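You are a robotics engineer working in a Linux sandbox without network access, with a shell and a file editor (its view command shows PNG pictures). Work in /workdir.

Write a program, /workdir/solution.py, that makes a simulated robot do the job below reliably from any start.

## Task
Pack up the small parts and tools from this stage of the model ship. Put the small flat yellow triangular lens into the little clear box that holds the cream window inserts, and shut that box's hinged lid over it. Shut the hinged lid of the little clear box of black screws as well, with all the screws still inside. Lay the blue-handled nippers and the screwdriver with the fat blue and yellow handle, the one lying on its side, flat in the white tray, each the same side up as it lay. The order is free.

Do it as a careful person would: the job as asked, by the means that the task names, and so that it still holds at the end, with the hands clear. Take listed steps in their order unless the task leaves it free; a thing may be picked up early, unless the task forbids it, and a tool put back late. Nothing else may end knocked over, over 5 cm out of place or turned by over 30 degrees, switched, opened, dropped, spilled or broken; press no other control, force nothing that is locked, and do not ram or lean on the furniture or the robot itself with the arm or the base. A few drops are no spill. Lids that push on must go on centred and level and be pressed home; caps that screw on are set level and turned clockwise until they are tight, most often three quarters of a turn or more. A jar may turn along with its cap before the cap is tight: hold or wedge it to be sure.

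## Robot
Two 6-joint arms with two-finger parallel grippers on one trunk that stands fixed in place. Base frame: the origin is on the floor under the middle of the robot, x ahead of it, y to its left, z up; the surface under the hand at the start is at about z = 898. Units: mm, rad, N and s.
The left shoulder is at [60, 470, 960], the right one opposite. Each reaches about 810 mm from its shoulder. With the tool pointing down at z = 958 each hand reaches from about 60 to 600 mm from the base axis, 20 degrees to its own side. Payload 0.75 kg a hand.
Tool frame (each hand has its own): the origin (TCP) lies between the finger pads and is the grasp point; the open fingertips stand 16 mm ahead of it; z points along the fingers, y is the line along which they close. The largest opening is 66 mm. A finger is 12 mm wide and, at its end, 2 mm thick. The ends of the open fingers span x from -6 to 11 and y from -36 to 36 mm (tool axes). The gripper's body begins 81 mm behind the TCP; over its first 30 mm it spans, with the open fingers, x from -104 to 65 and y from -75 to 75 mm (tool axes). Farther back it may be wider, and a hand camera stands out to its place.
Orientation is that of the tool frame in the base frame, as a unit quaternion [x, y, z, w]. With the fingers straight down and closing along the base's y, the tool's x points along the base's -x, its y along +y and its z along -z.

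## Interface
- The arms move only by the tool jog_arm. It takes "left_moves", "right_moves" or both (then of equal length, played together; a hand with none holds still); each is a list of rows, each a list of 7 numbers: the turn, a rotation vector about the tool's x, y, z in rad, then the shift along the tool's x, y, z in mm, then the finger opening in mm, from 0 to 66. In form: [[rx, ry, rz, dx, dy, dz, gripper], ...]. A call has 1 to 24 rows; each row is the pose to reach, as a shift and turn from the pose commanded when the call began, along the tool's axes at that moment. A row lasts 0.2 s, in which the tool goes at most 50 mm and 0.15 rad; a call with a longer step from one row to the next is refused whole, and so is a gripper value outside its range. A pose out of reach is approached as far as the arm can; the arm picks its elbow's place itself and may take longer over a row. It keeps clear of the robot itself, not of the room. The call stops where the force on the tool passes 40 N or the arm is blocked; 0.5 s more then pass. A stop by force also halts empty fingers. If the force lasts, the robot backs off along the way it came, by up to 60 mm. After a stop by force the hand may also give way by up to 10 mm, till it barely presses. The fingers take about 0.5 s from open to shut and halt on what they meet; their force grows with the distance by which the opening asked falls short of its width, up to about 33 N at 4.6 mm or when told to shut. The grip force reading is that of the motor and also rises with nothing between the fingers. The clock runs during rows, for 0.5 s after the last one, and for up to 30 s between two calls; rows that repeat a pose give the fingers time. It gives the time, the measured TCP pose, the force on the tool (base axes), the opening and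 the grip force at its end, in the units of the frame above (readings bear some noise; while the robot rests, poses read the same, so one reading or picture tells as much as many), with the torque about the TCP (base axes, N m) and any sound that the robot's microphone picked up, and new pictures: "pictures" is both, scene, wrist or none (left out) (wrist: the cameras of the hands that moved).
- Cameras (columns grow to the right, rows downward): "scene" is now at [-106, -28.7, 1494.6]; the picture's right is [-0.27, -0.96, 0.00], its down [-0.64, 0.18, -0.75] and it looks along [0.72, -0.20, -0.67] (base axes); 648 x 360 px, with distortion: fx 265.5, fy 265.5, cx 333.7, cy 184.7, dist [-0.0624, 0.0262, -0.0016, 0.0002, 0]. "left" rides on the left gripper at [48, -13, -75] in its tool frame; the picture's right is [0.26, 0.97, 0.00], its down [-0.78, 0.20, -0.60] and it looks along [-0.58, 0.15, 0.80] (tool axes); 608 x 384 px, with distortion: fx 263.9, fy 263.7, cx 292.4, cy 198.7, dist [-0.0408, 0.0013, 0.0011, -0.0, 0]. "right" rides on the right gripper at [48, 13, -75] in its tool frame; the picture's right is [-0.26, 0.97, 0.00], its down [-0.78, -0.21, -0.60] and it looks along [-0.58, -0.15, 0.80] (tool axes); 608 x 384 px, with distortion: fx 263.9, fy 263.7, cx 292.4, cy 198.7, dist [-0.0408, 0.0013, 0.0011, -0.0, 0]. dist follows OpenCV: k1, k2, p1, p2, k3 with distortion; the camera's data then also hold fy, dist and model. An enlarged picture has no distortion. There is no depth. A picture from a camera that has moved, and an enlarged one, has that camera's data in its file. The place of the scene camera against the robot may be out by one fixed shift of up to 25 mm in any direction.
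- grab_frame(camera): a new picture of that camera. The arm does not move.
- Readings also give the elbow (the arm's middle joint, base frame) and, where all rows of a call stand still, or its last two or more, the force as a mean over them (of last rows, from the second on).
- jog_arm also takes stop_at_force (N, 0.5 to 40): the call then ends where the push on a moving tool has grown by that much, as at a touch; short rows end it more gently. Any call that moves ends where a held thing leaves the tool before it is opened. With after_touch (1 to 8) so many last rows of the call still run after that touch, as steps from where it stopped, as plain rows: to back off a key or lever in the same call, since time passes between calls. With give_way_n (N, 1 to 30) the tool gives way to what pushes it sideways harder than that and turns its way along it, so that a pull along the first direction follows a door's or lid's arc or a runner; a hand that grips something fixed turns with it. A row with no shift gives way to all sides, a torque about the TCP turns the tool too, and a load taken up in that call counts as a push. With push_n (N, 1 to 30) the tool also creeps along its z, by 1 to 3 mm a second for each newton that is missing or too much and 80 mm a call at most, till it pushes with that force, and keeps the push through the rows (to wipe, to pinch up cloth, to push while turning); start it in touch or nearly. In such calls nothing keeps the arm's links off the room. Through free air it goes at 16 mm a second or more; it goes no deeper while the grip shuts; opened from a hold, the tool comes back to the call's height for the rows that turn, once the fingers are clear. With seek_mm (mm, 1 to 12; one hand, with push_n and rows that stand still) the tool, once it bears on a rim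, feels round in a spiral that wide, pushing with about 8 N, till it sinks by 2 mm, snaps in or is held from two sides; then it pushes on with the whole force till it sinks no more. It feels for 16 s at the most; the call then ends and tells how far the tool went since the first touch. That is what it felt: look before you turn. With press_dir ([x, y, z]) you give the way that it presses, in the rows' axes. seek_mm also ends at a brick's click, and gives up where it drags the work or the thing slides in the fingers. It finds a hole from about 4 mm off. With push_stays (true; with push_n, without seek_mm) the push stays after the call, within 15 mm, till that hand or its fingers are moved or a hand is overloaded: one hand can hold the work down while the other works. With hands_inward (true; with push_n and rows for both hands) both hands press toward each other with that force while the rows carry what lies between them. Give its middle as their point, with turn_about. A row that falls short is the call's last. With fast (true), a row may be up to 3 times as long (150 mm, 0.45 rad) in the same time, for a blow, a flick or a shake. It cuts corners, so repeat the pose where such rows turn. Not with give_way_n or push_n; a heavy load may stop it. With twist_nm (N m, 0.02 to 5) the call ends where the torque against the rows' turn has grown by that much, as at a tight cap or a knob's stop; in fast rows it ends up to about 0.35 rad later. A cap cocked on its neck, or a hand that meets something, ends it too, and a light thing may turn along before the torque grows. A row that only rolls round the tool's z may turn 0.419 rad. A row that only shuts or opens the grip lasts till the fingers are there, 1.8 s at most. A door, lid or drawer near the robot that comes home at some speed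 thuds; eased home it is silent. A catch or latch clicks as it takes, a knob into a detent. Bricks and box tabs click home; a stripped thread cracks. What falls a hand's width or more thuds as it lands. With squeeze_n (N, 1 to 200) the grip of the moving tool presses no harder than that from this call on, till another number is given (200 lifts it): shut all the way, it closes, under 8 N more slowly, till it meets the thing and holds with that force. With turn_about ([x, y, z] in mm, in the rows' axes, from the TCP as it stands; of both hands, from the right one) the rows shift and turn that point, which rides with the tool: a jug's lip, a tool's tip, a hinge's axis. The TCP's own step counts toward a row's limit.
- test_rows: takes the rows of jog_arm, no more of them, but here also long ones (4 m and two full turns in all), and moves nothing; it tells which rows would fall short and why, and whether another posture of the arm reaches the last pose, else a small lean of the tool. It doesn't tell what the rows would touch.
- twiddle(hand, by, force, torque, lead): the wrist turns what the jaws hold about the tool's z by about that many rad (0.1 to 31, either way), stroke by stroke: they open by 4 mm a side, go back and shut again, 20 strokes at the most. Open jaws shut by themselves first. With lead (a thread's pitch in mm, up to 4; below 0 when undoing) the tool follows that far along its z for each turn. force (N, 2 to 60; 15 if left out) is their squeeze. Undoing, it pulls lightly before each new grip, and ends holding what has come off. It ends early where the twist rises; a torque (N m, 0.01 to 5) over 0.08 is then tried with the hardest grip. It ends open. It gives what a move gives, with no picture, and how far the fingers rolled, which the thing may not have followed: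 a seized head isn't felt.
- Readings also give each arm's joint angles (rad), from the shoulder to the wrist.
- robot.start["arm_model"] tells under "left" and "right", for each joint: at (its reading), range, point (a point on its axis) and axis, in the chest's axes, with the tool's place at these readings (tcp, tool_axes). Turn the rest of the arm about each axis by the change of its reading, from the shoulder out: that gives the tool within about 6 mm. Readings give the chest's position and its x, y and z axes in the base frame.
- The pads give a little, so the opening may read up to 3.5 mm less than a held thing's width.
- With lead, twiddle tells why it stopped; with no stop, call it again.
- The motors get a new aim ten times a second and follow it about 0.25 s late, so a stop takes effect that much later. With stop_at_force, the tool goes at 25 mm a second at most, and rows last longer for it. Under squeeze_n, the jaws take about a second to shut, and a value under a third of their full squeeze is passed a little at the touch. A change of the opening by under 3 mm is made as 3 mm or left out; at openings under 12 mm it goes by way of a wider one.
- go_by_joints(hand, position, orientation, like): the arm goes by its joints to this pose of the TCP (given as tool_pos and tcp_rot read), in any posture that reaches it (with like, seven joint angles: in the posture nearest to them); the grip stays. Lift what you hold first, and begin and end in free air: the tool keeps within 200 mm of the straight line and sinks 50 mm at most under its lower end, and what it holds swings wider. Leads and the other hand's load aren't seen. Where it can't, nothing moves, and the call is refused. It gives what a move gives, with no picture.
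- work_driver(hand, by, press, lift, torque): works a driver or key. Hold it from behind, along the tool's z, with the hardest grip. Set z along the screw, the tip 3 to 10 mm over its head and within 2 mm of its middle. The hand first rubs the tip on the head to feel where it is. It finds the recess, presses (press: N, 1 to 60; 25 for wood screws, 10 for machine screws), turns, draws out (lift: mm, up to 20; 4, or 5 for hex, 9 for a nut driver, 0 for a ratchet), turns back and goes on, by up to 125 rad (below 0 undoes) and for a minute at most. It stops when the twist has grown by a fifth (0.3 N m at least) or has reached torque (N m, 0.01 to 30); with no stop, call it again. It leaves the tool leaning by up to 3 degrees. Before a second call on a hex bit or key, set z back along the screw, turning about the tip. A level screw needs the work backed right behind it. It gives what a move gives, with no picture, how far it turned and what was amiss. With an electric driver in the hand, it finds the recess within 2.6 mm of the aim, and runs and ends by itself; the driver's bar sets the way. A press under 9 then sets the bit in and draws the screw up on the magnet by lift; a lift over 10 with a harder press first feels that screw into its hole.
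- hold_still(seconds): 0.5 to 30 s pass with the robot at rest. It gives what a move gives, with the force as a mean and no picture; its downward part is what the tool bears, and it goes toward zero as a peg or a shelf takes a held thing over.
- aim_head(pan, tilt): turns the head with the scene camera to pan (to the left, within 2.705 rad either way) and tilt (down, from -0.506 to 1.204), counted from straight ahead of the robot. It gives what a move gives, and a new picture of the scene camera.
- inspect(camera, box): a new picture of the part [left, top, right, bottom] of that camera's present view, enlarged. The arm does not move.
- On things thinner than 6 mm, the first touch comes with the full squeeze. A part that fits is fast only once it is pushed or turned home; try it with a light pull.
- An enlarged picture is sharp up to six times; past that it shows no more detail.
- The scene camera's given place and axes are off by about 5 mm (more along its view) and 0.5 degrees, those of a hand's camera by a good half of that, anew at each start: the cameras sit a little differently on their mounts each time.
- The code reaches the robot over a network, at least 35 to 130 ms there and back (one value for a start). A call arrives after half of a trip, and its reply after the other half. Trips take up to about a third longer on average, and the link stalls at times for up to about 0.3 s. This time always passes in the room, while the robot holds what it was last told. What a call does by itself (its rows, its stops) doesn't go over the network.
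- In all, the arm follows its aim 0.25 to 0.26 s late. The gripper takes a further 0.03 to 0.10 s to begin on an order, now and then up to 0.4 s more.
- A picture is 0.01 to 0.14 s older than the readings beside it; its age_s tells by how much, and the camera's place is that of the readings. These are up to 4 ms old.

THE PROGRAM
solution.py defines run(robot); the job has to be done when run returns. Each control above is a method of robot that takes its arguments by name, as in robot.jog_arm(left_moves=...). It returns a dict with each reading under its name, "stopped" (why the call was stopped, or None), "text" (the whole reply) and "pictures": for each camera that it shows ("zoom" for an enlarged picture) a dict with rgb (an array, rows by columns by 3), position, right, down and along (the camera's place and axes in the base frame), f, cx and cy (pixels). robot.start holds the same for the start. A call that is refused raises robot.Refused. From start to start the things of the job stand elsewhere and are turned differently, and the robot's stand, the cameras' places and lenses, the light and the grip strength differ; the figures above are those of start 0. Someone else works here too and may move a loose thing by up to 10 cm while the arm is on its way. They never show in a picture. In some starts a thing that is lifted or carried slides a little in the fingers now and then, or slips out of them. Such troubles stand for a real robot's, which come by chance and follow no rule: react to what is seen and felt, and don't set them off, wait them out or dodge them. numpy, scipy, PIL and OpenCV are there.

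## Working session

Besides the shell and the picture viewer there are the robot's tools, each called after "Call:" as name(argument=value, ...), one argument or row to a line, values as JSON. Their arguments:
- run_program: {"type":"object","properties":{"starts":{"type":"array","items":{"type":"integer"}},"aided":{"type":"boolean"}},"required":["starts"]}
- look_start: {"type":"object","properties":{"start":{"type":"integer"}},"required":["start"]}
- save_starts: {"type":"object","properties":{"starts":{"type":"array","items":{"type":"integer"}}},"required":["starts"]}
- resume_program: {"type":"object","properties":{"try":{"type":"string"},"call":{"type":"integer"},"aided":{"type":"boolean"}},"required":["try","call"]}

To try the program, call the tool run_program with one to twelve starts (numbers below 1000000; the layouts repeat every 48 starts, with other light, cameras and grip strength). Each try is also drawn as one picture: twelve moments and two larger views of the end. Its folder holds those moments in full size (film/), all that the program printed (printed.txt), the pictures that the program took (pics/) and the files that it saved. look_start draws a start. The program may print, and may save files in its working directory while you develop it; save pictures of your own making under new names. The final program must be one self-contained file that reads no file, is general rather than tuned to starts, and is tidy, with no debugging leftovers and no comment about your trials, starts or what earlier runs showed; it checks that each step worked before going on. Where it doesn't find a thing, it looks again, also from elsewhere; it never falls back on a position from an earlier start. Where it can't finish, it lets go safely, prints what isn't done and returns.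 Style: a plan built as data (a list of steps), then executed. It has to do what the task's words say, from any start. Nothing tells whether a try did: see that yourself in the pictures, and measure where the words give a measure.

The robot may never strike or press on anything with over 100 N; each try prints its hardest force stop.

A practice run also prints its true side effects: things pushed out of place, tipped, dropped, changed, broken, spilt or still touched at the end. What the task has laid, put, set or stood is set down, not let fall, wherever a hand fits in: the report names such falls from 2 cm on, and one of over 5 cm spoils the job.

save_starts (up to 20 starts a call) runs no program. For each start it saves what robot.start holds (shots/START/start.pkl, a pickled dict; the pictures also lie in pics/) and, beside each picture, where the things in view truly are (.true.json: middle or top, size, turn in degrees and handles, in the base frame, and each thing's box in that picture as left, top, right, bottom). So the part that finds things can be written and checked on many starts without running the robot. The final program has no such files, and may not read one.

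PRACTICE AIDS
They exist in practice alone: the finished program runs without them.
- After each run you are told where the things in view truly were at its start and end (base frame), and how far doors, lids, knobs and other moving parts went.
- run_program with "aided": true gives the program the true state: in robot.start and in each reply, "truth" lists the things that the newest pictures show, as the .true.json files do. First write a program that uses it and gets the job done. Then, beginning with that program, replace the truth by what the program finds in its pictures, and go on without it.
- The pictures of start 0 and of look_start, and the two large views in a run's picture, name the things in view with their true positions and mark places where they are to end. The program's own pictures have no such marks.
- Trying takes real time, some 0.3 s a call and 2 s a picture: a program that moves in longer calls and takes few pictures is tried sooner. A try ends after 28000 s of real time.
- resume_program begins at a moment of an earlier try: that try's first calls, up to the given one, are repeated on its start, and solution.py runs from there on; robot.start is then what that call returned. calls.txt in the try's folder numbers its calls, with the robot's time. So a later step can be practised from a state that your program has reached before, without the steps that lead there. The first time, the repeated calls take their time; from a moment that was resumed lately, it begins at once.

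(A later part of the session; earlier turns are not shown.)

View /workdir/v/a.png

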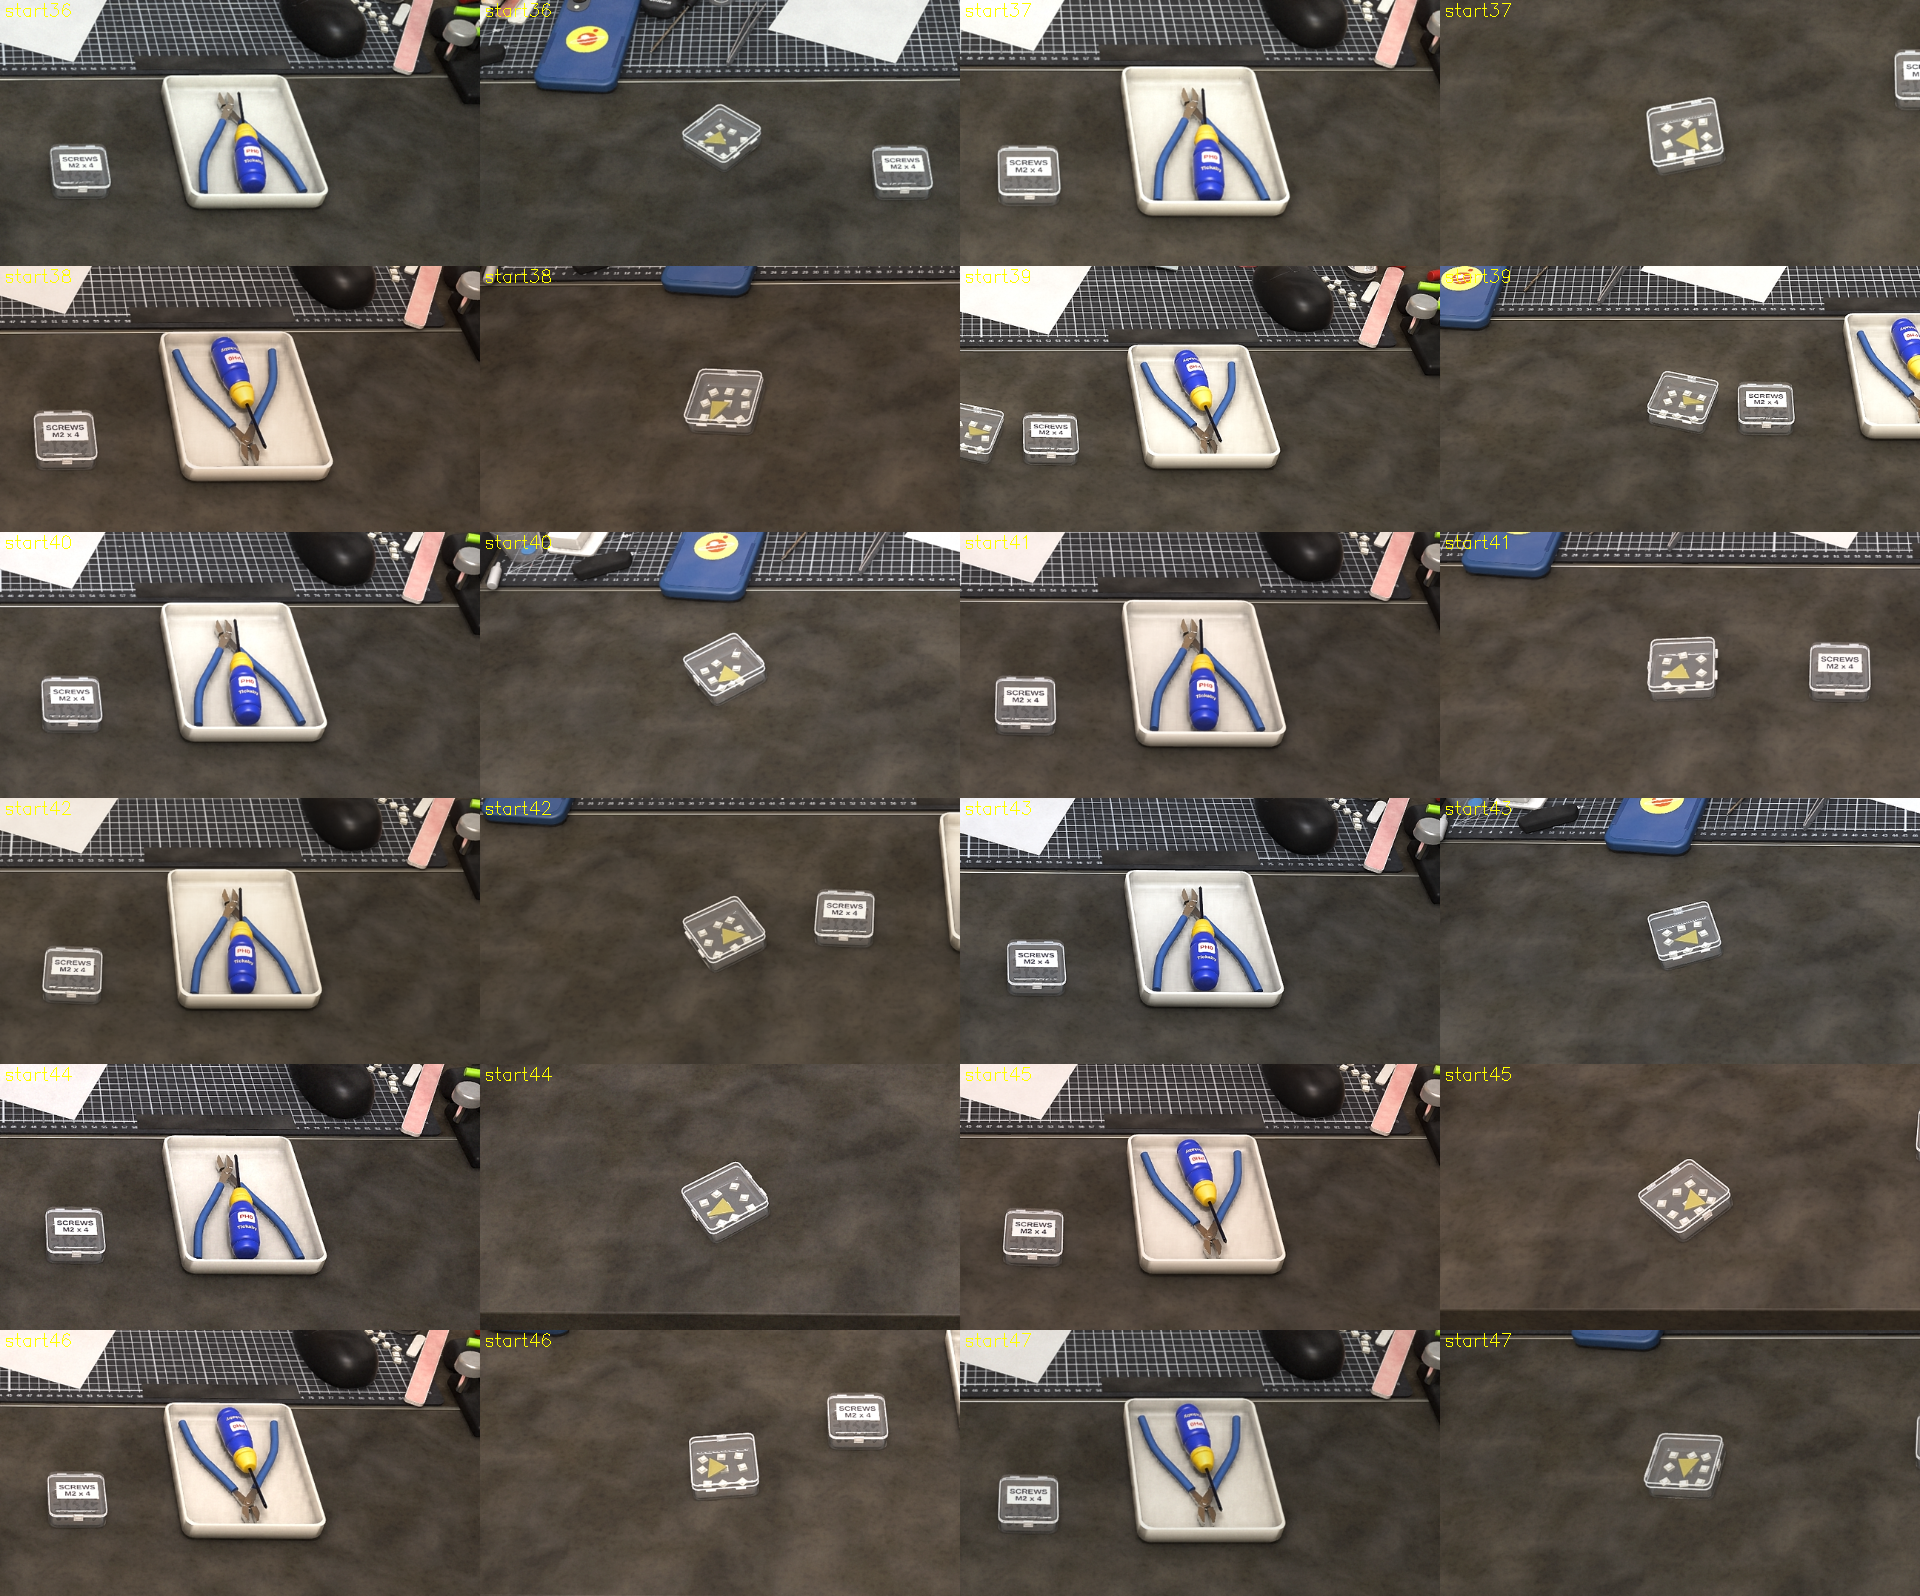

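```bash
cd /workdir && for d in $(ls -d runs/029_start* runs/030_start*); do echo "== $d"; cat $d/printed.txt; done; echo; grep -nE "open\(|pickle|imwrite|imread|truth|np\.load|np\.save|debug|TODO|start [0-9]" solution.py; python3 -m pyflakes solution.py 2>&1 | head; sed -n 1,40p solution.py; tail -90 solution.py
```

```text
== runs/029_start113
== runs/029_start116
== runs/029_start118
put the lens in the box of inserts: the fingers missed the yellow lens
== runs/029_start121
== runs/029_start124
== runs/029_start125
put the lens in the box of inserts: the yellow lens isn't where it was
== runs/029_start127
== runs/029_start128
put the lens in the box of inserts: the yellow lens isn't where it was
== runs/029_start129
lay the nippers in the tray: the right hand was held up: stopped in row 9 (right hand): the held thing left the tool; the commanded pose is now the measured one
== runs/029_start131
== runs/030_start36
== runs/030_start37
== runs/030_start38
== runs/030_start39
put the lens in the box of inserts: the yellow lens isn't where it was
lay the nippers in the tray: the tray isn't where it was
== runs/030_start40
put the lens in the box of inserts: the left hand was held up: stopped in row 13 (left hand): the held thing left the tool; the commanded pose is now the measured one
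== runs/030_start41
== runs/030_start42
== runs/030_start43
lay the nippers in the tray: the right hand was held up: stopped in row 1 (right hand): the held thing left the tool; the commanded pose is now the measured one
== runs/030_start44
== runs/030_start45
lay the nippers in the tray: the nippers isn't where it was
== runs/030_start46
lay the nippers in the tray: the tray isn't where it was
== runs/030_start47
lay the nippers in the tray: the right hand was held up: stopped in row 7 (right hand): the held thing left the tool; the commanded pose is now the measured one

python3.13: No module named pyflakes
"""Packs up the small parts and tools of the model ship.

The robot first maps the bench top with its scene camera and calibrates both arms against that map.
It then works through the steps in plan(). After each attempt it looks at the bench again, and a step
counts as done only when the pictures, and for a lid its click, bear that out.
"""

import collections
import contextlib
import copy
import functools
import itertools

import cv2
import numpy as np
from scipy import ndimage
from scipy.optimize import least_squares
from scipy.spatial import cKDTree
from scipy.spatial.transform import Rotation

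BENCH = 897.0                               # height of the bench top
UP = np.array([0.0, 0.0, 1.0])
MM = np.array([1, 1, 1, 40, 40, 40])        # weighs a shift and a turn alike


# ---------------------------------------------------------------- geometry

def turn(vector):
    return Rotation.from_rotvec(vector).as_matrix()


def rotvec(matrix):
    return Rotation.from_matrix(matrix).as_rotvec()


def heading(angle):
    return np.array([np.cos(angle), np.sin(angle), 0.0])


def wrap(angle, period=2 * np.pi):
    def places(hold):
        roll = np.arctan2(hold.R[2, 1], -hold.R[2, 2])
        back = driver.AXIS @ Pose(R=turn([-2 * roll, 0, 0])) @ driver.AXIS.inv()
        return [(cost, spot @ back @ hold.inv()) for cost, spot in spots]
    put(cell, driver, places)


def put_driver(cell):
    """It goes between the handles of the nippers, with its shaft over their jaws."""
    def places(hold):
        for slant in (0.11, -0.11):
            yield 0.0, cell.nippers.pose @ Pose([76, 0, 0], about("z", np.pi + slant)) @ Pose([28, 0, 0]) @ hold.inv()
    put(cell, cell.driver, places, cell.tray, cell.nippers)


def in_tray(cell, thing):
    if {thing, cell.tray} & set(cell.missing):
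        return False
    skin = cell.tray.pose.inv()(thing.skin)
    return thing.level and np.all(np.abs(skin[:, :2]) < (80, 60)) and skin[:, 2].min() < TRAY_FLOOR + 5


def driver_in_tray(cell):
    """It has to lie on the floor of the tray, not on the nippers."""
    if not in_tray(cell, cell.driver):
        return False
    handle = cell.driver.pose(along([(-60, 0, 0), (0, 0, 0)], 3))
    return cKDTree(cell.nippers.skin[:, :2]).query(handle[:, :2])[0].min() > 6


# ---------------------------------------------------------------- the plan

Step = collections.namedtuple("Step", "name things do done ready attempts", defaults=[lambda: True, 8])


def plan(cell):
    lens, nippers, driver, tray = cell.lens, cell.nippers, cell.driver, cell.tray
    screws, inserts = cell.screw_box, cell.window_box
    return [
        Step("shut the box of screws", (screws,),
             do=lambda: shut_lid(cell, screws), done=lambda: is_shut(screws), attempts=4),
        Step("put the lens in the box of inserts", (lens, inserts),
             do=lambda: put_lens(cell), done=lambda: in_box(cell), attempts=14),
        Step("shut the box of inserts", (inserts,),
             do=lambda: shut_lid(cell, inserts), done=lambda: is_shut(inserts), ready=lambda: in_box(cell), attempts=4),
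        Step("lay the nippers in the tray", (nippers, tray),
             do=lambda: put_nippers(cell), done=lambda: in_tray(cell, nippers)),
        Step("keep the screwdriver the same side up", (driver,),
             do=lambda: roll_driver(cell), done=lambda: driver.right_side_up, attempts=12),
        Step("lay the screwdriver in the tray", (driver, tray, nippers),
             do=lambda: put_driver(cell), done=lambda: driver_in_tray(cell), ready=lambda: in_tray(cell, nippers)),
    ]


def attempt(cell, name, action, times=1):
    """Runs the action, up to so many times; where it goes wrong, says so and frees the hand."""
    troubles = (Trouble, cell.robot.Refused, ValueError, cv2.error)     # the last two: a picture that can't be read
    for _ in range(times):
        try:
            action()
            return True
        except troubles as trouble:
            print(f"{name}: {trouble}")
            with contextlib.suppress(*troubles):
                let_go(cell)
    return False


def carry_out(cell, steps):
    """Does the first step that is due and looks at the bench again, till none is left."""
    attempts = collections.Counter()
    while due := [step for step in steps if not step.done() and step.ready() and attempts[step] < step.attempts]:
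        step = due[0]
        attempts[step] += 1
        if attempt(cell, step.name, lambda: cell.need(*step.things)):
            if step.done():
                continue
            attempt(cell, step.name, step.do)
        attempt(cell, "look at the bench", cell.survey, times=3)


def run(robot):
    cell = Cell(robot)
    steps = plan(cell)
    if attempt(cell, "get to know the bench", cell.calibrate, times=3):
        carry_out(cell, steps)
    attempt(cell, "take the hands away", cell.park, times=3)
    for step in steps:
        if not step.done():
            print("not done:", step.name)
```

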